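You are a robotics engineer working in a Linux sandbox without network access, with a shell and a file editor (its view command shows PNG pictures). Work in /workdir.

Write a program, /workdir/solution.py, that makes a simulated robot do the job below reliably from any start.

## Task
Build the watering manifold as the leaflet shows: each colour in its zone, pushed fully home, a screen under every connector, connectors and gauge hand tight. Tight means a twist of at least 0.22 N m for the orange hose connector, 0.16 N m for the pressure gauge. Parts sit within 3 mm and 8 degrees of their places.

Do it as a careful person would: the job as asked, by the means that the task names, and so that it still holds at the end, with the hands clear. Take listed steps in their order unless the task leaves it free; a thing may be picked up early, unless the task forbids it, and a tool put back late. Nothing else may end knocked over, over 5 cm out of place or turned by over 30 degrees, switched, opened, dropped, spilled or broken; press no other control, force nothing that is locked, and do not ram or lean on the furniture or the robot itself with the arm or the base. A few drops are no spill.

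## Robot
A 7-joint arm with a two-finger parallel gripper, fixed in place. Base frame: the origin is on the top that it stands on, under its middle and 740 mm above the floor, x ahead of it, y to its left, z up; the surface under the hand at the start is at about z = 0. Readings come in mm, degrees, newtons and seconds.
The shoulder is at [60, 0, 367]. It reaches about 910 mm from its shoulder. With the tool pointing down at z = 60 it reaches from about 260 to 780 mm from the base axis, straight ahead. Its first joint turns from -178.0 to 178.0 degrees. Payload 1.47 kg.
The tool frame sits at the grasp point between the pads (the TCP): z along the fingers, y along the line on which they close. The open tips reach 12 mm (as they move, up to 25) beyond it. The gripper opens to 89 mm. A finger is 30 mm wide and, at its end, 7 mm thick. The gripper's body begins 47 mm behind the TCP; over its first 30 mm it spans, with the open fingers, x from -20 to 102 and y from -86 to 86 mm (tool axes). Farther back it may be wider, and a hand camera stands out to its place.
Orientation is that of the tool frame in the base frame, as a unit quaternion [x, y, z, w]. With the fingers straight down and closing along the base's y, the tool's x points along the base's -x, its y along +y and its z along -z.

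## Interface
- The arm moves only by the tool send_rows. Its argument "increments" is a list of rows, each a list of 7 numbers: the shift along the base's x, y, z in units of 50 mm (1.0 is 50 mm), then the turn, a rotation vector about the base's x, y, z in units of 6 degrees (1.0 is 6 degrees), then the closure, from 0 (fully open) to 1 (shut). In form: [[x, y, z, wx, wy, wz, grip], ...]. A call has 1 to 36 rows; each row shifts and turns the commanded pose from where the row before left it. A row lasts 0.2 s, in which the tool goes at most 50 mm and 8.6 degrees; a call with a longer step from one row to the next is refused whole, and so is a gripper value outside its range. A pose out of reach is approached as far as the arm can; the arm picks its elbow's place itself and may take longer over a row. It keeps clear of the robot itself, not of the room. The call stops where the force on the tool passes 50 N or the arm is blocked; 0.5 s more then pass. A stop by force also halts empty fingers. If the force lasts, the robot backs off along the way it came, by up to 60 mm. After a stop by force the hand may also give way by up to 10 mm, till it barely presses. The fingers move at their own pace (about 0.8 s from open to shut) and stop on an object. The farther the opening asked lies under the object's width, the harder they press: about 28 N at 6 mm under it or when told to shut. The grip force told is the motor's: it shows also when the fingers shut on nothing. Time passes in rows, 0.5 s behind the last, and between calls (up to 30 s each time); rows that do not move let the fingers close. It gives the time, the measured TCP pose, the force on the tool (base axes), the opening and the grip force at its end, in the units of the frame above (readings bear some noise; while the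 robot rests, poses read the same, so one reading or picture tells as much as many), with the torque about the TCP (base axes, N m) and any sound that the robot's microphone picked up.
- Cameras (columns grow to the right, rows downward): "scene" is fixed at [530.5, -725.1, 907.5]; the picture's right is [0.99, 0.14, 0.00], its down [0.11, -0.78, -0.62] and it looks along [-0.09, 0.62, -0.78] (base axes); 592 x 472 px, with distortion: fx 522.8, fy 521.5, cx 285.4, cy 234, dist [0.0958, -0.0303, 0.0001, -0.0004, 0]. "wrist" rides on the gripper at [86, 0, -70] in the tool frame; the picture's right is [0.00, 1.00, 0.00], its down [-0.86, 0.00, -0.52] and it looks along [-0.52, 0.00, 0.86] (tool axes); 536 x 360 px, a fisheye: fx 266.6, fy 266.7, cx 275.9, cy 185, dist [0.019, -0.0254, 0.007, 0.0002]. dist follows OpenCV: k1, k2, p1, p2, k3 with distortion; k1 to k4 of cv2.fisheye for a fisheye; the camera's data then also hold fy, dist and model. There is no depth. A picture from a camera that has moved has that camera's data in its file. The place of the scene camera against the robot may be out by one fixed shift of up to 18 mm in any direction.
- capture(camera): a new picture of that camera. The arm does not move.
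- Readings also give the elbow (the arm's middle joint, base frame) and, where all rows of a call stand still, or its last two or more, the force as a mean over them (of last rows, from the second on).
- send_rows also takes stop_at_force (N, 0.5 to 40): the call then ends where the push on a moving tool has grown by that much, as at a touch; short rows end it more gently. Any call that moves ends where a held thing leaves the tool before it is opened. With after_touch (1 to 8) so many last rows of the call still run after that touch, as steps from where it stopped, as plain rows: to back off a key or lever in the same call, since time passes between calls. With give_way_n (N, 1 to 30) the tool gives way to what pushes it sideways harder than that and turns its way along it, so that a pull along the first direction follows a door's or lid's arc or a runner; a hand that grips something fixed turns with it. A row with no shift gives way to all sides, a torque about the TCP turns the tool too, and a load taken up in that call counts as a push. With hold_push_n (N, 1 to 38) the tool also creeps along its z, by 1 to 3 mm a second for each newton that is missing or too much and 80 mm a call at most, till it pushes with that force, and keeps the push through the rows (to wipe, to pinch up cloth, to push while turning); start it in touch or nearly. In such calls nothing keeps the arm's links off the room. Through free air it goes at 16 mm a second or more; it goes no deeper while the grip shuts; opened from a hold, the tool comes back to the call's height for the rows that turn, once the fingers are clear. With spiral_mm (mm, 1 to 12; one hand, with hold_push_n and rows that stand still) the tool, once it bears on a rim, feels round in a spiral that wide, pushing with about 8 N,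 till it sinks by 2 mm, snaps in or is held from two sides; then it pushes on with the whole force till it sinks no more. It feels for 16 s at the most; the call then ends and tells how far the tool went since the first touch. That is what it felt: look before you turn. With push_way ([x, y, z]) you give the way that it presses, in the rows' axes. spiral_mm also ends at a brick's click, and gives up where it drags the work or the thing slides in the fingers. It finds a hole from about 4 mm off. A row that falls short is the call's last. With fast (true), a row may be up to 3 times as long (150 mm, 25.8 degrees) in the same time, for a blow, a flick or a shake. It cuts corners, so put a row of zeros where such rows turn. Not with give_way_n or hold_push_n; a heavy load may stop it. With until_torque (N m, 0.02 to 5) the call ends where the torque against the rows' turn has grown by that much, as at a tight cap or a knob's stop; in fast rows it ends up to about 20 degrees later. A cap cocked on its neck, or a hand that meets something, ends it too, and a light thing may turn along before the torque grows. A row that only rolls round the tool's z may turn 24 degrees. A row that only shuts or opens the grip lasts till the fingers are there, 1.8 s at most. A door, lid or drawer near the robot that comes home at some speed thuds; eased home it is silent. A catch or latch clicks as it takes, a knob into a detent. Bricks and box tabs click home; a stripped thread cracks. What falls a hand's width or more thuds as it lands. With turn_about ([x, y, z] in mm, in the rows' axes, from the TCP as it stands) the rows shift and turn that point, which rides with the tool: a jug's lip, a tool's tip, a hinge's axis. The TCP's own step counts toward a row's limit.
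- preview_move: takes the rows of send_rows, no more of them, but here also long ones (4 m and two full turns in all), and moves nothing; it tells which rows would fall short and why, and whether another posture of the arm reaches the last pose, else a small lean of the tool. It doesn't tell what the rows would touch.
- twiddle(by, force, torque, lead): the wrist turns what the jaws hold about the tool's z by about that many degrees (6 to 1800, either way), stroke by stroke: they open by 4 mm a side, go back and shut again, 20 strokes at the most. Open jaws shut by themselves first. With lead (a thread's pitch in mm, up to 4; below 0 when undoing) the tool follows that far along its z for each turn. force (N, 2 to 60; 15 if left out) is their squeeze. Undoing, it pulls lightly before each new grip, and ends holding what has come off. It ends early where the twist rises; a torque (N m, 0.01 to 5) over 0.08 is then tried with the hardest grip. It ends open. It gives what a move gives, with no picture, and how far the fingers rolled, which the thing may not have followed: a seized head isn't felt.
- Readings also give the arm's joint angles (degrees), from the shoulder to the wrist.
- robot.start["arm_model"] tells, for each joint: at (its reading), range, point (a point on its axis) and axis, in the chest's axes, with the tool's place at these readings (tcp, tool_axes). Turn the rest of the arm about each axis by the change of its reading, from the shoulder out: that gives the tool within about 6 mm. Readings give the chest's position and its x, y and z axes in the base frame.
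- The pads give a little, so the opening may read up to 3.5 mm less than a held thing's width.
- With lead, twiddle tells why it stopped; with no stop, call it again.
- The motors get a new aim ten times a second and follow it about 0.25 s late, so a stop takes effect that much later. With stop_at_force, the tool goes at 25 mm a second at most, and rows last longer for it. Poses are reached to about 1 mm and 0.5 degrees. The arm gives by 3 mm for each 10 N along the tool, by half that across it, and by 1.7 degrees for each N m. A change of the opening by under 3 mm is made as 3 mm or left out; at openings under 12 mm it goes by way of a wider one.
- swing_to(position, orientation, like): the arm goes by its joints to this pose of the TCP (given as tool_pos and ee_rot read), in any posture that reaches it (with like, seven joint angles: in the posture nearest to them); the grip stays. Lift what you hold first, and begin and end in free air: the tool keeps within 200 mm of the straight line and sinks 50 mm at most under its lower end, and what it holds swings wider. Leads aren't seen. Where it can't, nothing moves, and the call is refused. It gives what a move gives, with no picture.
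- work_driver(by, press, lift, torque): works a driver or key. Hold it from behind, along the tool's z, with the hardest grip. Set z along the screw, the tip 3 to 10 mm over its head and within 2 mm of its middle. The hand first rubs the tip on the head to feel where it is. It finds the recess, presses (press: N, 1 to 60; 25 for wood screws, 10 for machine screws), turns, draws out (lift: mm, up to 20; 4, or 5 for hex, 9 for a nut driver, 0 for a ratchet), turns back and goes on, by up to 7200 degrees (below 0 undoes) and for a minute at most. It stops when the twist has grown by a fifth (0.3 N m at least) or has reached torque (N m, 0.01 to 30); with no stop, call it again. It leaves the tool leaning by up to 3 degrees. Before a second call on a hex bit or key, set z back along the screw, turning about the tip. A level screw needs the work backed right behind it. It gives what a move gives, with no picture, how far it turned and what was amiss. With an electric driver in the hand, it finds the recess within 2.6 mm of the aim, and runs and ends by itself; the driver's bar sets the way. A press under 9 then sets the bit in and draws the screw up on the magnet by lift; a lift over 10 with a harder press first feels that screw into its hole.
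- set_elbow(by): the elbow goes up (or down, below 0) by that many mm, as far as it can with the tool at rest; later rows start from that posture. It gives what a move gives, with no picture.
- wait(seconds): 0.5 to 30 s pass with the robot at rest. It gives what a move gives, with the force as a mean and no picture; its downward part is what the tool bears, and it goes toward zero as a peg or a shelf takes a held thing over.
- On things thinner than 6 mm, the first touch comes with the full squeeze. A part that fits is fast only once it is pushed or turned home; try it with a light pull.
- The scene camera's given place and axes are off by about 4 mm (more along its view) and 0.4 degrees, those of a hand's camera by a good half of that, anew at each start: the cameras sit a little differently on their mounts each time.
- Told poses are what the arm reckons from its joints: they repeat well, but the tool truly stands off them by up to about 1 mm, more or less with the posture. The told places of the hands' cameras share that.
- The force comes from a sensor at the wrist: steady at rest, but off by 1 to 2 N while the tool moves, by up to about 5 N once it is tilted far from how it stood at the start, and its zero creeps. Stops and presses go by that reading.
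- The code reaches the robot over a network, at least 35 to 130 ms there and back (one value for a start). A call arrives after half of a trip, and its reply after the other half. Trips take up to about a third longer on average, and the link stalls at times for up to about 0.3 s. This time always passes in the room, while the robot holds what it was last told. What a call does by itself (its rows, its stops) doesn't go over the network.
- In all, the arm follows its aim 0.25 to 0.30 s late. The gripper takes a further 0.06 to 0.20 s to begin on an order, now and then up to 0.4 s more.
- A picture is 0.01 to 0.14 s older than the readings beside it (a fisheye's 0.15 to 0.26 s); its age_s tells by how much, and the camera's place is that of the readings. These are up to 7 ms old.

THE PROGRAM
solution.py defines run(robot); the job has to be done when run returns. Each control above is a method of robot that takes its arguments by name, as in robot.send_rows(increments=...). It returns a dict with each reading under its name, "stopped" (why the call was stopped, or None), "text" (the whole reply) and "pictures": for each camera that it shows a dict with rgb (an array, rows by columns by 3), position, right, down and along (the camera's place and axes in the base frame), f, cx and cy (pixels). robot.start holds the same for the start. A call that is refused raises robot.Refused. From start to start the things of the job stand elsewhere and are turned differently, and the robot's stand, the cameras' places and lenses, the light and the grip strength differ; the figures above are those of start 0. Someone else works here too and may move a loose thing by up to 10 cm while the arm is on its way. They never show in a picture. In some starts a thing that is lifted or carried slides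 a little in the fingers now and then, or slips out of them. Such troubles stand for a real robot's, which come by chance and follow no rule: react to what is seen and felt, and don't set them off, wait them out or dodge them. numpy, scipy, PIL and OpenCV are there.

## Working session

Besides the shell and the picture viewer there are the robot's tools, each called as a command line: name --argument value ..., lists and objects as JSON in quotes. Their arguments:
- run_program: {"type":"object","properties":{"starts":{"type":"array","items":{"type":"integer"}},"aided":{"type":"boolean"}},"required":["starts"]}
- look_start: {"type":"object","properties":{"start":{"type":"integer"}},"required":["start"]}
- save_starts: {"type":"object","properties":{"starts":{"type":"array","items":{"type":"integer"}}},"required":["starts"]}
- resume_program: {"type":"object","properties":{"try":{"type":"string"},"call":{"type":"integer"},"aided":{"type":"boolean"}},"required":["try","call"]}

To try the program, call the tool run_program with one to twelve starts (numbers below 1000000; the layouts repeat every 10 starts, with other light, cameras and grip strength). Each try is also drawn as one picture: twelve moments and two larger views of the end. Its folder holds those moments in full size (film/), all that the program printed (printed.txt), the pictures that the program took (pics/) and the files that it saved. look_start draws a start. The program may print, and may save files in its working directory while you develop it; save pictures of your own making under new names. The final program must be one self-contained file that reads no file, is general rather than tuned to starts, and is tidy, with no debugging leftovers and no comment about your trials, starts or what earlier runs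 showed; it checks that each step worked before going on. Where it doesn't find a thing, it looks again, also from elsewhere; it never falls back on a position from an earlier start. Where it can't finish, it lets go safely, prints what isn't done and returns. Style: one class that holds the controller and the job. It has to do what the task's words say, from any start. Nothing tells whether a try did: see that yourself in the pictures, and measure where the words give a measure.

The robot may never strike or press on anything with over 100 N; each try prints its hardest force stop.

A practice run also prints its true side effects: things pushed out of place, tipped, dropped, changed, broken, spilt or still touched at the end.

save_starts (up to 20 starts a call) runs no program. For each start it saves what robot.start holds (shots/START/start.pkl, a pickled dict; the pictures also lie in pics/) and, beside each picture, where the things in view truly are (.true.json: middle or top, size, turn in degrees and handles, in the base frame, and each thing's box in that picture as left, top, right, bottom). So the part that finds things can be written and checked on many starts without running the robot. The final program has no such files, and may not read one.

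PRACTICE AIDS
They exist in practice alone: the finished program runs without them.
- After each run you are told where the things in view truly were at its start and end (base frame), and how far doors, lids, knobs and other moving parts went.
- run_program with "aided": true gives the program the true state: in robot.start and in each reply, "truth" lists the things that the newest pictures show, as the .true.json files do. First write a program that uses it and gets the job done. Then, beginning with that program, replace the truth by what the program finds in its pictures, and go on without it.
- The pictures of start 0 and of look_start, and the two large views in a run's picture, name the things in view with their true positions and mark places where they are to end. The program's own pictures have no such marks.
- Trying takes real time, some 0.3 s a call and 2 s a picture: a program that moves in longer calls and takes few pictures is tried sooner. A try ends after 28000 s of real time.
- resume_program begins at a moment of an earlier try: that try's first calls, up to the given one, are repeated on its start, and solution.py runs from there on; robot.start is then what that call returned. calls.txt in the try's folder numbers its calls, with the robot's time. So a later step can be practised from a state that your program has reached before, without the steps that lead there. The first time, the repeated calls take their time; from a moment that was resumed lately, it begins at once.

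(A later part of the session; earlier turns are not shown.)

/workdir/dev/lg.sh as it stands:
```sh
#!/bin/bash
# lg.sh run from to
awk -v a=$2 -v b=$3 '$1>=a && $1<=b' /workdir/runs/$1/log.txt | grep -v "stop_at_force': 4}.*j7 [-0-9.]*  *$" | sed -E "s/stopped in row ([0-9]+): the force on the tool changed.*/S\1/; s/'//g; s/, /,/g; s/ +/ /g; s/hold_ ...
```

run_program --starts '[0,1,2,3,4,6,7,9]' --aided true

```text
start 0: the program ran to its end; ended at 2046 s after 1207 calls; force stops 0; side effects: none; picture: runs/046_start0/film.png
truly, at the start (base frame, mm): filter screen middle [271.0, -112.0, 9.0], turned -98.0 degrees; filter screen middle [426.0, 260.0, 9.0], turned -134.0 degrees; filter screen middle [524.0, -161.0, 8.0], turned -78.0 degrees; white riser middle [481.0, 110.0, 13.0], turned 27.0 degrees; red shut-off valve middle [469.0, -308.0, 16.0], turned 68.0 degrees; orange hose connector middle [349.0, 134.0, 20.0], turned 77.0 degrees; grey riser middle [439.0, -69.0, 13.0], turned 34.0 degrees; blue shut-off valve middle [698.0, -292.0, 16.0], turned 153.0 degrees; orange hose connector middle [491.0, 249.0, 20.0], turned 44.0 degrees; purple riser middle [648.0, -52.0, 13.0], turned 22.0 degrees; green shut-off valve middle [725.0, -144.0, 19.0], turned -105.0 degrees; orange hose connector middle [874.0, -121.0, 20.0], turned 150.0 degrees; pressure gauge middle [617.0, -225.0, 22.0], turned -131.0 degrees; white stem plug middle [353.0, 282.0, 7.0], turned 135.0 degrees; blue stem plug middle [349.0, 342.0, 7.0], turned 135.0 degrees; yellow stem plug middle [356.0, 222.0, 7.0], turned 135.0 degrees
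truly, at the end (base frame, mm): white riser middle [465.0, 12.0, 84.0], turned -110.0 degrees; red shut-off valve middle [460.0, 7.0, 129.0], turned -43.0 degrees; orange hose connector middle [464.0, 12.0, 172.0], turned -115.0 degrees; grey riser middle [521.0, -45.0, 91.0], turned -127.0 degrees; blue shut-off valve middle [516.0, -50.0, 143.0], turned -40.0 degrees; orange hose connector middle [520.0, -45.0, 186.0], turned -34.0 degrees; purple riser middle [578.0, -101.0, 98.0], turned -97.0 degrees; green shut-off valve middle [573.0, -106.0, 157.0], turned -42.0 degrees; orange hose connector middle [578.0, -101.0, 200.0], turned -80.0 degrees; pressure gauge middle [634.0, -158.0, 83.0], turned 81.0 degrees; plywood screen holder middle [465.0, -158.0, 13.0], turned -45.0 degrees; manifold leaflet middle [711.0, 89.0, 133.0], turned -45.0 degrees
203 Setback: the white riser has not gone home
373 Setback: the purple riser has not gone home
550 Setback: the green valve has been moved
571 Setback: the green valve slipped out of the fingers
709 Setback: the arm does not take the planned posture
1018 Setback: there is no way to take the connector
1207 The manifold is built.
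calls 1207 clock 2046.4 cpu 106

start 1: the program ran to its end; ended at 2174 s after 1307 calls; force stops 1, the hardest at 50 N; side effects: none; picture: runs/046_start1/film.png
truly, at the start (base frame, mm): filter screen middle [387.0, 176.0, 9.0], turned -10.0 degrees; filter screen middle [298.0, 70.0, 9.0], turned 89.0 degrees; filter screen middle [448.0, 141.0, 9.0], turned 110.0 degrees; white riser middle [556.0, 33.0, 13.0], turned 35.0 degrees; red shut-off valve middle [648.0, -52.0, 16.0], turned 133.0 degrees; orange hose connector middle [296.0, -174.0, 20.0], turned -7.0 degrees; grey riser middle [395.0, 86.0, 13.0], turned 110.0 degrees; blue shut-off valve middle [726.0, -116.0, 16.0], turned -19.0 degrees; orange hose connector middle [226.0, -105.0, 20.0], turned -82.0 degrees; purple riser middle [340.0, -14.0, 13.0], turned 14.0 degrees; green shut-off valve middle [707.0, -273.0, 16.0], turned -47.0 degrees; orange hose connector middle [388.0, -226.0, 20.0], turned 88.0 degrees; pressure gauge middle [489.0, -349.0, 22.0], turned 63.0 degrees; yellow stem plug middle [356.0, 222.0, 7.0], turned 135.0 degrees; white stem plug middle [353.0, 282.0, 7.0], turned 135.0 degrees; white tube middle [263.0, 192.0, 4.0]
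truly, at the end (base frame, mm): white riser middle [465.0, 12.0, 84.0], turned -45.0 degrees; red shut-off valve middle [460.0, 7.0, 129.0], turned -42.0 degrees; orange hose connector middle [521.0, -44.0, 186.0], turned 134.0 degrees; grey riser middle [521.0, -45.0, 91.0], turned -96.0 degrees; blue shut-off valve middle [517.0, -50.0, 143.0], turned -41.0 degrees; orange hose connector middle [579.0, -101.0, 200.0], turned 167.0 degrees; purple riser middle [578.0, -101.0, 98.0], turned -62.0 degrees; green shut-off valve middle [573.0, -106.0, 157.0], turned -45.0 degrees; orange hose connector middle [464.0, 12.0, 172.0], turned -83.0 degrees; pressure gauge middle [634.0, -158.0, 83.0], turned -83.0 degrees; plywood screen holder middle [465.0, -158.0, 13.0], turned -45.0 degrees; manifold leaflet middle [711.0, 89.0, 133.0], turned -45.0 degrees
215 Setback: the white riser has not gone home
243 Setback: the white riser has slid in the fingers
356 Setback: the grey riser has not gone home
378 Setback: the grey riser has been moved
486 Setback: the purple riser has not gone home
1220 Setback: the connector has taken a twist of only 0.25 N m
1307 The manifold is built.
calls 1307 clock 2174.4 cpu 101

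start 2: the program ran to its end; ended at 2043 s after 1204 calls; force stops 0; side effects: none; picture: runs/046_start2/film.png
truly, at the start (base frame, mm): filter screen middle [570.0, 243.0, 7.0], turned 10.0 degrees; filter screen middle [363.0, 126.0, 7.0], turned -149.0 degrees; filter screen middle [407.0, -24.0, 7.0], turned -169.0 degrees; white riser middle [711.0, 258.0, 11.0], turned -162.0 degrees; red shut-off valve middle [218.0, 172.0, 14.0], turned 81.0 degrees; orange hose connector middle [460.0, -5.0, 18.0], turned -70.0 degrees; grey riser middle [587.0, 323.0, 11.0], turned -55.0 degrees; blue shut-off valve middle [346.0, -20.0, 14.0], turned 1.0 degrees; orange hose connector middle [675.0, 72.0, 18.0], turned 149.0 degrees; purple riser middle [618.0, -6.0, 11.0], turned 94.0 degrees; green shut-off valve middle [294.0, 366.0, 14.0], turned 180.0 degrees; orange hose connector middle [459.0, 296.0, 18.0], turned 144.0 degrees; pressure gauge middle [317.0, 270.0, 20.0], turned 60.0 degrees; plywood screen holder middle [460.0, 183.0, 11.0], turned 180.0 degrees; manifold leaflet middle [460.0, -166.0, 131.0], turned -180.0 degrees
truly, at the end (base frame, mm): white riser middle [580.0, 63.0, 82.0], turned 117.0 degrees; red shut-off valve middle [580.0, 70.0, 127.0], turned 179.0 degrees; orange hose connector middle [419.0, 63.0, 198.0], turned 159.0 degrees; grey riser middle [500.0, 63.0, 89.0], turned 92.0 degrees; blue shut-off valve middle [499.0, 70.0, 141.0], turned -177.0 degrees; orange hose connector middle [581.0, 63.0, 170.0], turned -83.0 degrees; purple riser middle [420.0, 63.0, 96.0], turned 82.0 degrees; green shut-off valve middle [420.0, 70.0, 155.0], turned 180.0 degrees; orange hose connector middle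 [499.0, 63.0, 184.0], turned -71.0 degrees; pressure gauge middle [340.0, 63.0, 81.0], turned 147.0 degrees; plywood screen holder middle [460.0, 183.0, 11.0], turned 180.0 degrees; manifold leaflet middle [460.0, -166.0, 131.0], turned 180.0 degrees
237 Setback: the grey riser has not gone home
311 Setback: the purple riser slipped out of the fingers
382 Setback: the purple riser has not gone home
1149 Setback: the fingers met something on their way to the green valve
1157 Setback: the fingers met something on their way to the green valve
1167 Setback: the fingers met something on their way to the green valve
1177 Setback: the fingers met something on their way to the green valve
1204 The manifold is built.
calls 1204 clock 2043.2 cpu 104

start 3: the program ran to its end; ended at 2365 s after 1373 calls; force stops 0; side effects: none; picture: runs/046_start3/film.png
truly, at the start (base frame, mm): filter screen middle [720.0, -163.0, 9.0], turned 123.0 degrees; filter screen middle [461.0, -271.0, 9.0], turned -120.0 degrees; filter screen middle [560.0, -176.0, 9.0], turned -140.0 degrees; white riser middle [269.0, -139.0, 13.0], turned -108.0 degrees; red shut-off valve middle [817.0, -177.0, 16.0], turned -123.0 degrees; orange hose connector middle [299.0, 62.0, 20.0], turned 124.0 degrees; grey riser middle [538.0, 37.0, 13.0], turned 34.0 degrees; blue shut-off valve middle [380.0, -205.0, 16.0], turned -104.0 degrees; orange hose connector middle [220.0, -8.0, 20.0], turned 178.0 degrees; purple riser middle [417.0, 149.0, 13.0], turned -104.0 degrees; green shut-off valve middle [566.0, -369.0, 16.0], turned 96.0 degrees; orange hose connector middle [737.0, -245.0, 20.0], turned 126.0 degrees; pressure gauge middle [677.0, -103.0, 22.0], turned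 43.0 degrees; plywood screen holder middle [465.0, -158.0, 13.0], turned -45.0 degrees
truly, at the end (base frame, mm): white riser middle [465.0, 12.0, 84.0], turned -115.0 degrees; red shut-off valve middle [460.0, 7.0, 129.0], turned -42.0 degrees; orange hose connector middle [464.0, 12.0, 172.0], turned -127.0 degrees; grey riser middle [521.0, -45.0, 91.0], turned -99.0 degrees; blue shut-off valve middle [516.0, -49.0, 143.0], turned -43.0 degrees; orange hose connector middle [520.0, -44.0, 186.0], turned -11.0 degrees; purple riser middle [578.0, -101.0, 98.0], turned -98.0 degrees; green shut-off valve middle [574.0, -106.0, 157.0], turned -42.0 degrees; orange hose connector middle [579.0, -101.0, 200.0], turned 129.0 degrees; pressure gauge middle [634.0, -158.0, 83.0], turned -110.0 degrees; plywood screen holder middle [465.0, -158.0, 13.0], turned -45.0 degrees; manifold leaflet middle [690.0, 100.0, 133.0], turned -46.0 degrees
204 Setback: the white riser has not gone home
277 Setback: the fingers met something on their way to the grey riser
343 Setback: the grey riser has not gone home
373 Setback: the grey riser has slid in the fingers
493 Setback: the purple riser has not gone home
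1269 Setback: the connector has taken a twist of only 0.23 N m
1373 The manifold is built.
calls 1373 clock 2364.7 cpu 103

start 4: the program ran to its end; ended at 2075 s after 1241 calls; force stops 0; side effects: none; picture: runs/046_start4/film.png
truly, at the start (base frame, mm): filter screen middle [40.0, -429.0, 9.0], turned 151.0 degrees; filter screen middle [322.0, -190.0, 9.0], turned -19.0 degrees; filter screen middle [320.0, -256.0, 9.0], turned -162.0 degrees; white riser middle [100.0, -345.0, 13.0], turned 85.0 degrees; red shut-off valve middle [38.0, -700.0, 16.0], turned 171.0 degrees; orange hose connector middle [374.0, -455.0, 20.0], turned 136.0 degrees; grey riser middle [374.0, -335.0, 13.0], turned -35.0 degrees; blue shut-off valve middle [45.0, -513.0, 16.0], turned 52.0 degrees; orange hose connector middle [80.0, -280.0, 20.0], turned 82.0 degrees; purple riser middle [149.0, -219.0, 13.0], turned 158.0 degrees; green shut-off valve middle [197.0, -705.0, 16.0], turned 6.0 degrees; orange hose connector middle [86.0, -607.0, 20.0], turned 38.0 degrees; pressure gauge middle [271.0, -712.0, 22.0], turned -93.0 degrees; plywood screen holder middle [167.0, -490.0, 13.0], turned -90.0 degrees
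truly, at the end (base frame, mm): white riser middle [287.0, -370.0, 84.0], turned -141.0 degrees; red shut-off valve middle [280.0, -370.0, 129.0], turned -90.0 degrees; orange hose connector middle [288.0, -531.0, 200.0], turned -117.0 degrees; grey riser middle [287.0, -450.0, 91.0], turned -149.0 degrees; blue shut-off valve middle [280.0, -449.0, 143.0], turned -93.0 degrees; orange hose connector middle [287.0, -450.0, 186.0], turned -61.0 degrees; purple riser middle [287.0, -530.0, 98.0], turned 149.0 degrees; green shut-off valve middle [281.0, -530.0, 157.0], turned -89.0 degrees; orange hose connector middle [287.0, -369.0, 172.0], turned -5.0 degrees; pressure gauge middle [287.0, -610.0, 83.0], turned 77.0 degrees; plywood screen holder middle [167.0, -490.0, 13.0], turned -90.0 degrees; manifold leaflet middle [516.0, -490.0, 133.0], turned -90.0 degrees
228 Setback: the white riser has not gone home
351 Setback: the grey riser has not gone home
476 Setback: the purple riser has not gone home
790 Setback: the fingers met something on their way to the connector
1241 The manifold is built.
calls 1241 clock 2074.7 cpu 101

start 6: the program ran to its end; ended at 1922 s after 1165 calls; force stops 3, the hardest at 92 N; side effects: none; picture: runs/046_start6/film.png
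truly, at the start (base frame, mm): filter screen middle [774.0, 96.0, 7.0], turned -157.0 degrees; filter screen middle [515.0, 378.0, 7.0], turned 61.0 degrees; filter screen middle [246.0, 334.0, 7.0], turned -55.0 degrees; white riser middle [409.0, 333.0, 11.0], turned -133.0 degrees; red shut-off valve middle [173.0, -63.0, 15.0], turned -176.0 degrees; orange hose connector middle [685.0, 149.0, 18.0], turned 75.0 degrees; grey riser middle [705.0, 225.0, 11.0], turned 91.0 degrees; blue shut-off valve middle [240.0, 156.0, 14.0], turned 16.0 degrees; orange hose connector middle [718.0, 16.0, 18.0], turned 7.0 degrees; purple riser middle [633.0, 335.0, 11.0], turned 54.0 degrees; green shut-off valve middle [252.0, 49.0, 14.0], turned -8.0 degrees; orange hose connector middle [320.0, 358.0, 18.0], turned 117.0 degrees; pressure gauge middle [403.0, 39.0, 20.0], turned 114.0 degrees; manifold leaflet middle [460.0, -112.0, 131.0], turned 179.0 degrees
truly, at the end (base frame, mm): filter screen middle [420.0, 113.0, 182.0], turned 45.0 degrees; filter screen middle [500.0, 113.0, 168.0], turned -97.0 degrees; white riser middle [580.0, 113.0, 82.0], turned 103.0 degrees; red shut-off valve middle [581.0, 120.0, 127.0], turned 180.0 degrees; orange hose connector middle [685.0, 149.0, 18.0], turned 75.0 degrees; grey riser middle [500.0, 113.0, 89.0], turned 88.0 degrees; blue shut-off valve middle [507.0, 113.0, 141.0], turned 92.0 degrees; orange hose connector middle [581.0, 113.0, 170.0], turned -88.0 degrees; purple riser middle [420.0, 113.0, 96.0], turned 146.0 degrees; green shut-off valve middle [427.0, 113.0, 155.0], turned 94.0 degrees; orange hose connector middle [320.0, 358.0, 18.0], turned 117.0 degrees; pressure gauge middle [340.0, 113.0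, 81.0], turned 179.0 degrees; plywood screen holder middle [460.0, 233.0, 11.0], turned 180.0 degrees; manifold leaflet middle [460.0, -112.0, 131.0], turned 179.0 degrees
250 Setback: the grey riser has not gone home
314 Setback: the purple riser has been moved
381 Setback: the fingers shut to 0 mm on the red valve, not to 28 mm
433 Setback: the fingers shut to 37 mm on the red valve, not to 34 mm
726 Setback: the fingers met something on their way to the connector
874 Setback: the handle of the red valve stays turned
934 Setback: the handle of the red valve stays turned
968 Setback: the fingers met something on their way to the red valve
1024 Setback: the handle of the red valve stays turned
1048 Setback: the fingers met something on their way to the red valve
1104 Setback: the handle of the red valve stays turned
1162 Setback: the handle of the red valve stays turned
1162 Giving up: it has gone wrong too often
1165 Not done: connector at port 1, connector at port 2, connector at port 3
calls 1165 clock 1922.1 cpu 116

start 7: the program ran to its end; ended at 2071 s after 1179 calls; force stops 0; side effects: none; picture: runs/046_start7/film.png
truly, at the start (base frame, mm): filter screen middle [572.0, 171.0, 7.0], turned 152.0 degrees; filter screen middle [379.0, 220.0, 15.0], turned 58.0 degrees; filter screen middle [675.0, 303.0, 7.0], turned -123.0 degrees; white riser middle [630.0, 409.0, 11.0], turned 156.0 degrees; red shut-off valve middle [442.0, 37.0, 17.0], turned 88.0 degrees; orange hose connector middle [674.0, 51.0, 18.0], turned -53.0 degrees; grey riser middle [614.0, 225.0, 11.0], turned 100.0 degrees; blue shut-off valve middle [209.0, 183.0, 14.0], turned -108.0 degrees; orange hose connector middle [520.0, 309.0, 18.0], turned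 -6.0 degrees; purple riser middle [373.0, 349.0, 11.0], turned 43.0 degrees; green shut-off valve middle [294.0, 18.0, 14.0], turned -131.0 degrees; orange hose connector middle [203.0, 103.0, 18.0], turned -90.0 degrees; pressure gauge middle [309.0, 196.0, 20.0], turned -62.0 degrees; plywood screen holder middle [410.0, 233.0, 11.0], turned 180.0 degrees; manifold leaflet middle [410.0, -116.0, 131.0], turned -180.0 degrees; yellow tube middle [755.0, 148.0, 3.0]
truly, at the end (base frame, mm): white riser middle [530.0, 113.0, 82.0], turned 119.0 degrees; red shut-off valve middle [530.0, 120.0, 127.0], turned -179.0 degrees; orange hose connector middle [529.0, 113.0, 170.0], turned 124.0 degrees; grey riser middle [450.0, 113.0, 89.0], turned 94.0 degrees; blue shut-off valve middle [450.0, 120.0, 141.0], turned -179.0 degrees; orange hose connector middle [450.0, 113.0, 184.0], turned 82.0 degrees; purple riser middle [370.0, 113.0, 96.0], turned 102.0 degrees; green shut-off valve middle [370.0, 120.0, 155.0], turned -178.0 degrees; orange hose connector middle [370.0, 113.0, 198.0], turned 46.0 degrees; pressure gauge middle [290.0, 113.0, 81.0], turned 153.0 degrees; plywood screen holder middle [410.0, 233.0, 11.0], turned 180.0 degrees; manifold leaflet middle [410.0, -117.0, 131.0], turned 180.0 degrees
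196 Setback: the white riser has not gone home
359 Setback: the purple riser has not gone home
429 Setback: the red valve slipped out of the fingers
446 Setback: the fingers met something on their way to the red valve
462 Setback: the fingers met something on their way to the red valve
1179 The manifold is built.
calls 1179 clock 2071.0 cpu 105

start 9: the program ran to its end; ended at 2207 s after 1290 calls; force stops 0; side effects: none; picture: runs/046_start9/film.png
truly, at the start (base frame, mm): filter screen middle [262.0, 226.0, 7.0], turned -34.0 degrees; filter screen middle [359.0, 255.0, 7.0], turned 115.0 degrees; filter screen middle [503.0, -23.0, 7.0], turned -158.0 degrees; white riser middle [524.0, 309.0, 11.0], turned 7.0 degrees; red shut-off valve middle [189.0, -28.0, 14.0], turned -51.0 degrees; orange hose connector middle [740.0, 140.0, 18.0], turned -96.0 degrees; grey riser middle [785.0, -104.0, 11.0], turned 70.0 degrees; blue shut-off valve middle [423.0, -16.0, 18.0], turned -132.0 degrees; orange hose connector middle [719.0, 65.0, 18.0], turned 134.0 degrees; purple riser middle [587.0, 130.0, 11.0], turned 90.0 degrees; green shut-off valve middle [367.0, 367.0, 14.0], turned -17.0 degrees; orange hose connector middle [457.0, 258.0, 18.0], turned -98.0 degrees; pressure gauge middle [657.0, 224.0, 20.0], turned 68.0 degrees; plywood screen holder middle [460.0, 183.0, 11.0], turned 180.0 degrees; manifold leaflet middle [460.0, -166.0, 131.0], turned -180.0 degrees
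truly, at the end (base frame, mm): white riser middle [580.0, 63.0, 82.0], turned 116.0 degrees; red shut-off valve middle [579.0, 70.0, 127.0], turned -178.0 degrees; orange hose connector middle [499.0, 63.0, 184.0], turned 95.0 degrees; grey riser middle [500.0, 63.0, 89.0], turned 126.0 degrees; blue shut-off valve middle [500.0, 70.0, 141.0], turned -179.0 degrees; orange hose connector middle [579.0, 63.0, 170.0], turned -165.0 degrees; purple riser middle [420.0, 63.0, 96.0], turned 92.0 degrees; green shut-off valve middle [419.0, 70.0, 155.0], turned -176.0 degrees; orange hose connector middle [419.0, 63.0, 198.0], turned 80.0 degrees; pressure gauge middle [340.0, 63.0, 81.0], turned 138.0 degrees; plywood screen holder middle [460.0, 183.0, 11.0], turned 180.0 degrees; manifold leaflet middle [460.0, -166.0, 131.0], turned -180.0 degrees
193 Setback: the white riser has not gone home
313 Setback: the grey riser has not gone home
341 Setback: the grey riser has slid in the fingers
484 Setback: the purple riser has not gone home
1290 The manifold is built.
calls 1290 clock 2206.9 cpu 107
```

```bash
cd /workdir; grep -h -B3 "passed its limit" runs/046_start*/log.txt | sed -E "s/'//g; s/, /,/g; s/ +/ /g" | cut -c1-175; grep "true \[" runs/046_start6/log.txt | awk '{printf "%s:%s/%s ", $1,$4,$6}'; echo; for s in 0 1 2 3 4 6 7 9; do grep -E "(True|False) [a-z]+ riser|riser has not gone" runs/046_start$s/log.txt | sed -E 's/.*(True|False) (.)[a-z]+ riser.*truetilt ([0-9]+).*/\2\3/; s/.*not gone.*/X/' | tr '\n' ' '; echo; done
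```

```text
 631 1040.1 . send {hold_push_n: 19.25,give_way_n: 1} [525.3,-42.3,204.8] F [-0.2,0.0,18.8] T [0.08,0.16,0.0] gap 0.0 j7 -139.6 
 632 1041.5 . send {hold_push_n: 23.0,give_way_n: 1} [525.2,-42.0,204.6] F [-0.4,-0.3,22.1] T [0.04,0.17,0.0] gap 0.0 j7 -139.5 
 633 1042.9 . send {hold_push_n: 26.75,give_way_n: 1} [525.2,-42.2,203.9] F [-0.5,-0.1,25.5] T [0.07,0.21,-0.01] gap 0.0 j7 -139.5 
 634 1044.3 . send {hold_push_n: 30.5,give_way_n: 1} [524.4,-42.6,200.5] F [0.3,-0.6,1.3] T [0.04,0.11,-0.01] gap 0.0 j7 -139.2 snap stopped in row 3: the force on the tool pa
--
 349 602.0 . send {hold_push_n: 15.5,give_way_n: 1} [424.2,112.5,167.3] F [-1.1,-0.5,14.3] T [-0.03,0.03,0.0] gap 0.0 j7 107.0 
 350 603.4 . send {hold_push_n: 19.25,give_way_n: 1} [424.6,112.5,167.2] F [-0.4,-0.1,17.1] T [-0.07,0.03,0.0] gap 0.0 j7 106.9 
 351 605.0 . send {hold_push_n: 23.0,give_way_n: 1} [424.6,112.7,167.0] F [-2.0,-1.1,23.6] T [-0.12,0.06,-0.04] gap 0.0 j7 107.2 
 352 606.4 . send {hold_push_n: 26.75,give_way_n: 1} [422.0,112.2,166.5] F [-0.3,-0.3,1.2] T [-0.05,0.03,0.0] gap 0.0 j7 107.1 snap stopped in row 4: the force on the tool pas
--
 483 832.1 . send {hold_push_n: 15.5,give_way_n: 1} [583.6,109.9,190.7] F [-1.1,-1.0,14.2] T [-0.13,0.03,0.03] gap 0.0 j7 131.3 
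 484 833.5 . send {hold_push_n: 19.25,give_way_n: 1} [583.7,109.6,190.3] F [-0.6,0.0,17.6] T [-0.03,0.03,0.02] gap 0.0 j7 131.4 
 485 834.8 . send {hold_push_n: 23.0,give_way_n: 1} [583.7,109.6,189.9] F [-0.7,-0.2,21.9] T [-0.04,0.04,0.02] gap 0.0 j7 131.4 
 486 836.2 . send {hold_push_n: 26.75,give_way_n: 1} [582.9,109.8,186.3] F [0.5,0.3,0.4] T [-0.05,0.08,0.01] gap 0.0 j7 131.0 snap stopped in row 4: the force on the tool pass
--
 623 1050.0 . send {stop_at_force: 4} [581.9,112.4,195.7] F [0.0,0.0,0.0] T [-0.01,0.01,0.01] gap 0.0 j7 13.7 
 624 1052.2 . send {stop_at_force: 3} [581.7,112.3,189.0] F [-0.2,0.0,0.6] T [-0.02,0.0,0.0] gap 0.0 j7 13.7 stopped in row 12: the force on the tool changed by as much as was
 624 1055.2 -> 0.5
 625 1055.2 . send {hold_push_n: 5.0,give_way_n: 1} [581.6,112.6,189.0] F [-0.3,-0.1,1.3] T [-0.01,0.02,0.01] gap 0.0 j7 13.7 stopped in row 4: the force on the tool passed it
816:-143.5/[-146] 833:-9.2/[-2] 848:117.3/[7] 863:-109.8/[-111] 878:-7.5/[-1] 893:115.7/[7] 908:-108.9/[-110] 923:120.0/[0] 938:-121.9/[-120] 949:111.9/[2] 963:116.2/[-110] 973:-111.6/[-110] 987:116.6/[2] 1001:-115.8/[-116] 1014:-7.4/[0] 1028:119.9/[7] 1043:115.7/[-113] 1053:-114.5/[-113] 1067:115.7/[2] 1082:-113.2/[-115] 1095:111.6/[-1] 1108:-112.2/[-113] 1123:-8.4/[-1] 1138:117.3/[7] 1151:-109.5/[-111] 
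w180 X w1 g0 p180 X p0 
w179 X w1 w0 g180 X g2 p179 X p0 
w1 g180 X g0 p179 X p1 
w180 X w2 g179 X g5 g0 p177 X p1 
w177 X w1 g179 X g3 p179 X p0 
w1 g180 X g1 p1 
w180 X w1 g1 p178 X p1 
w180 X w1 g177 X g5 g0 p180 X p0 
```

```bash
cd /workdir; for r in 1:1220 3:1269; do s=${r%:*}; n=${r#*:}; dev/lg.sh 046_start$s $((n-45)) $((n+22)) 130 | grep -v "sf: 5" | head -24; echo; done; dev/lg.sh 046_start2 1135 1195 150
```

```text
1177 1984.3 {hp: 5,ut: 0.12} [578.2,-100.3,208.5] F [-0.1,-0.5,-0.1] T [-0.01,0.0,-0.06] gap 34.5 j7 -27.2 stopped in row 14: the 
1178 1987.6 {hp: 5} [578.6,-100.4,208.5] F [-3.1,0.3,5.6] T [0.0,0.09,0.18] gap 34.5 j7 -18.1 
1184 1996.1 tighten 0.3
1218 2043.0 -> 0.25
1220 2048.8 !! Setback: the connector has taken a twist of only 0.25 N m
1220 2048.8 fit connector 2
1220 2048.8 screw_home connector
1226 2056.1 {hp: 5,ut: 0.12} [578.5,-100.1,207.6] F [0.1,0.2,-0.4] T [-0.1,-0.09,-0.22] gap 34.5 j7 -83.4 stopped in row 4: the to
1227 2057.4 {hp: 5} [578.9,-100.2,207.7] F [-4.6,0.8,7.1] T [0.08,0.18,0.17] gap 34.5 j7 -74.7 
1232 2064.7 tighten 0.3

1226 2136.4 {hp: 5,ut: 0.12} [578.0,-101.2,208.6] F [0.3,-0.8,0.5] T [0.04,0.04,-0.07] gap 34.3 j7 -44.0 stopped in row 12: the to
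1227 2139.3 {hp: 5} [578.6,-101.0,208.6] F [-2.5,-0.2,6.0] T [0.01,0.18,0.17] gap 34.3 j7 -34.8 
1233 2148.0 tighten 0.3
1267 2197.8 -> 0.23
1269 2204.1 !! Setback: the connector has taken a twist of only 0.23 N m
1269 2204.1 fit connector 2
1269 2204.1 screw_home connector
1277 2213.7 {hp: 5,ut: 0.12} [578.1,-101.7,208.0] F [0.5,-0.2,-0.3] T [-0.02,-0.04,-0.12] gap 34.3 j7 -82.8 stopped in row 4: the 
1278 2215.1 {hp: 5} [578.4,-101.7,207.9] F [-2.8,-0.3,4.9] T [0.02,0.16,0.18] gap 34.3 j7 -73.7 
1283 2222.7 tighten 0.3

1140 1949.7 measure_handle green valve
1144 1953.2 -> 116.4 true [0]
1149 1958.4 {sf: 5} [419.7,63.6,195.8] F [-2.1,-2.0,1.1] T [0.37,-0.16,0.02] gap 47.5 j7 8.5 S17
1149 1962.3 !! Setback: the fingers met something on their way to the green valve
1150 1963.9 fit connector 2
1150 1963.9 align green valve
1150 1963.9 measure_handle green valve
1154 1968.6 -> 116.2 true [0]
1157 1972.2 {sf: 5} [419.8,63.9,196.0] F [-1.3,-1.7,0.5] T [0.34,-0.16,0.01] gap 47.5 j7 10.7 S17
1157 1976.1 !! Setback: the fingers met something on their way to the green valve
1158 1977.7 fit connector 2
1158 1977.7 align green valve
1158 1977.7 measure_handle green valve
1162 1982.3 -> 116.2 true [0]
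1167 1987.6 {sf: 5} [419.2,63.2,195.9] F [-2.1,-1.8,1.0] T [0.33,-0.17,0.03] gap 47.5 j7 10.0 S17
1167 1991.5 !! Setback: the fingers met something on their way to the green valve
1168 1993.1 fit connector 2
1168 1993.1 align green valve
1168 1993.1 measure_handle green valve
1172 1997.8 -> 117.4 true [0]
1177 2003.1 {sf: 5} [418.9,62.5,195.6] F [-1.7,-2.0,1.1] T [0.38,-0.15,0.01] gap 47.5 j7 8.4 S17
1177 2007.0 !! Setback: the fingers met something on their way to the green valve
1178 2008.5 fit connector 2
1178 2008.5 align green valve
1178 2008.5 measure_handle green valve
1182 2013.2 -> 2.6 true [0]
1182 2013.2 press connector 25
1187 2018.9 feel 
1189 2020.9 {sf: 3} [419.1,63.3,242.8] F [-1.7,-2.0,0.4] T [0.3,-0.22,-0.01] gap 0.0 j7 101.7 S12
1189 2023.8 -> -0.1
1190 2023.8 {hp: 8.0,give_way_n: 1} [419.4,63.1,242.7] F [-1.2,-2.5,6.2] T [0.25,-0.2,0.0] gap 0.0 j7 101.8 
1191 2025.2 {hp: 11.4,give_way_n: 1} [419.2,62.4,242.4] F [-1.6,-2.3,9.7] T [0.28,-0.17,0.0] gap 0.0 j7 101.6 
1192 2026.6 {hp: 14.8,give_way_n: 1} [419.3,62.3,242.4] F [-2.4,-2.4,13.8] T [0.29,-0.13,0.0] gap 0.0 j7 101.5 
1193 2028.0 {hp: 18.2,give_way_n: 1} [419.0,62.0,242.2] F [-1.8,-2.5,16.8] T [0.26,-0.12,0.0] gap 0.0 j7 101.7 
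1194 2029.4 {hp: 21.6,give_way_n: 1} [418.8,61.7,242.2] F [-2.7,-2.3,20.3] T [0.4,-0.16,-0.01] gap 0.0 j7 101.5 
1195 2030.8 {hp: 25.0,give_way_n: 1} [418.4,61.6,242.2] F [-1.4,-2.0,22.9] T [0.36,-0.14,-0.01] gap 0.0 j7 101.5 
```

```bash
cd /workdir; ls; ls dev src; wc -l src/*.py; ls runs 2>/dev/null | tail -20
```

```text
__pycache__
dev
pics
runs
shots
solution.py
src
start0
v
dev:
base0.py
col.py
ed.py
geo.py
kin0.py
last.sh
leaf.py
lg.sh
m1.py
m2.py
m3.py
mk.sh
mont.py
off.py
t1.py
t10.py
t11.py
t12.py
t13.py
t14.py
t15.py
t16.py
t17.py
t18.py
t19.py
t2.py
t20.py
t21.py
t22.py
t23.py
t24.py
t25.py
t26.py
t27.py
t28.py
t29.py
t3.py
t30.py
t31.py
t32.py
t33.py
t4.py
t5.py
t6.py
t7.py
t8.py
t9.py
x_carve.py
x_collect.py
x_common.py
x_drop.py
x_log.py
x_r.py
x_t.py
xt.sh

src:
00_head.py
05_const.py
08_init.py
10_arm.py
20_move.py
25_shapes.py
30_see.py
40_find.py
45_survey.py
50_hold.py
60_fit.py
70_job.py
   79 src/00_head.py
   34 src/05_const.py
   16 src/08_init.py
  128 src/10_arm.py
  208 src/20_move.py
  107 src/25_shapes.py
  216 src/30_see.py
   93 src/40_find.py
  149 src/45_survey.py
  253 src/50_hold.py
  199 src/60_fit.py
   61 src/70_job.py
 1543 total
038_start8
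039_start2
039_start5
039_start8
040_start2
041_start2
042_start5
043_start5
044_start2
045_start1
045_start2
045_start4
046_start0
046_start1
046_start2
046_start3
046_start4
046_start6
046_start7
046_start9
```

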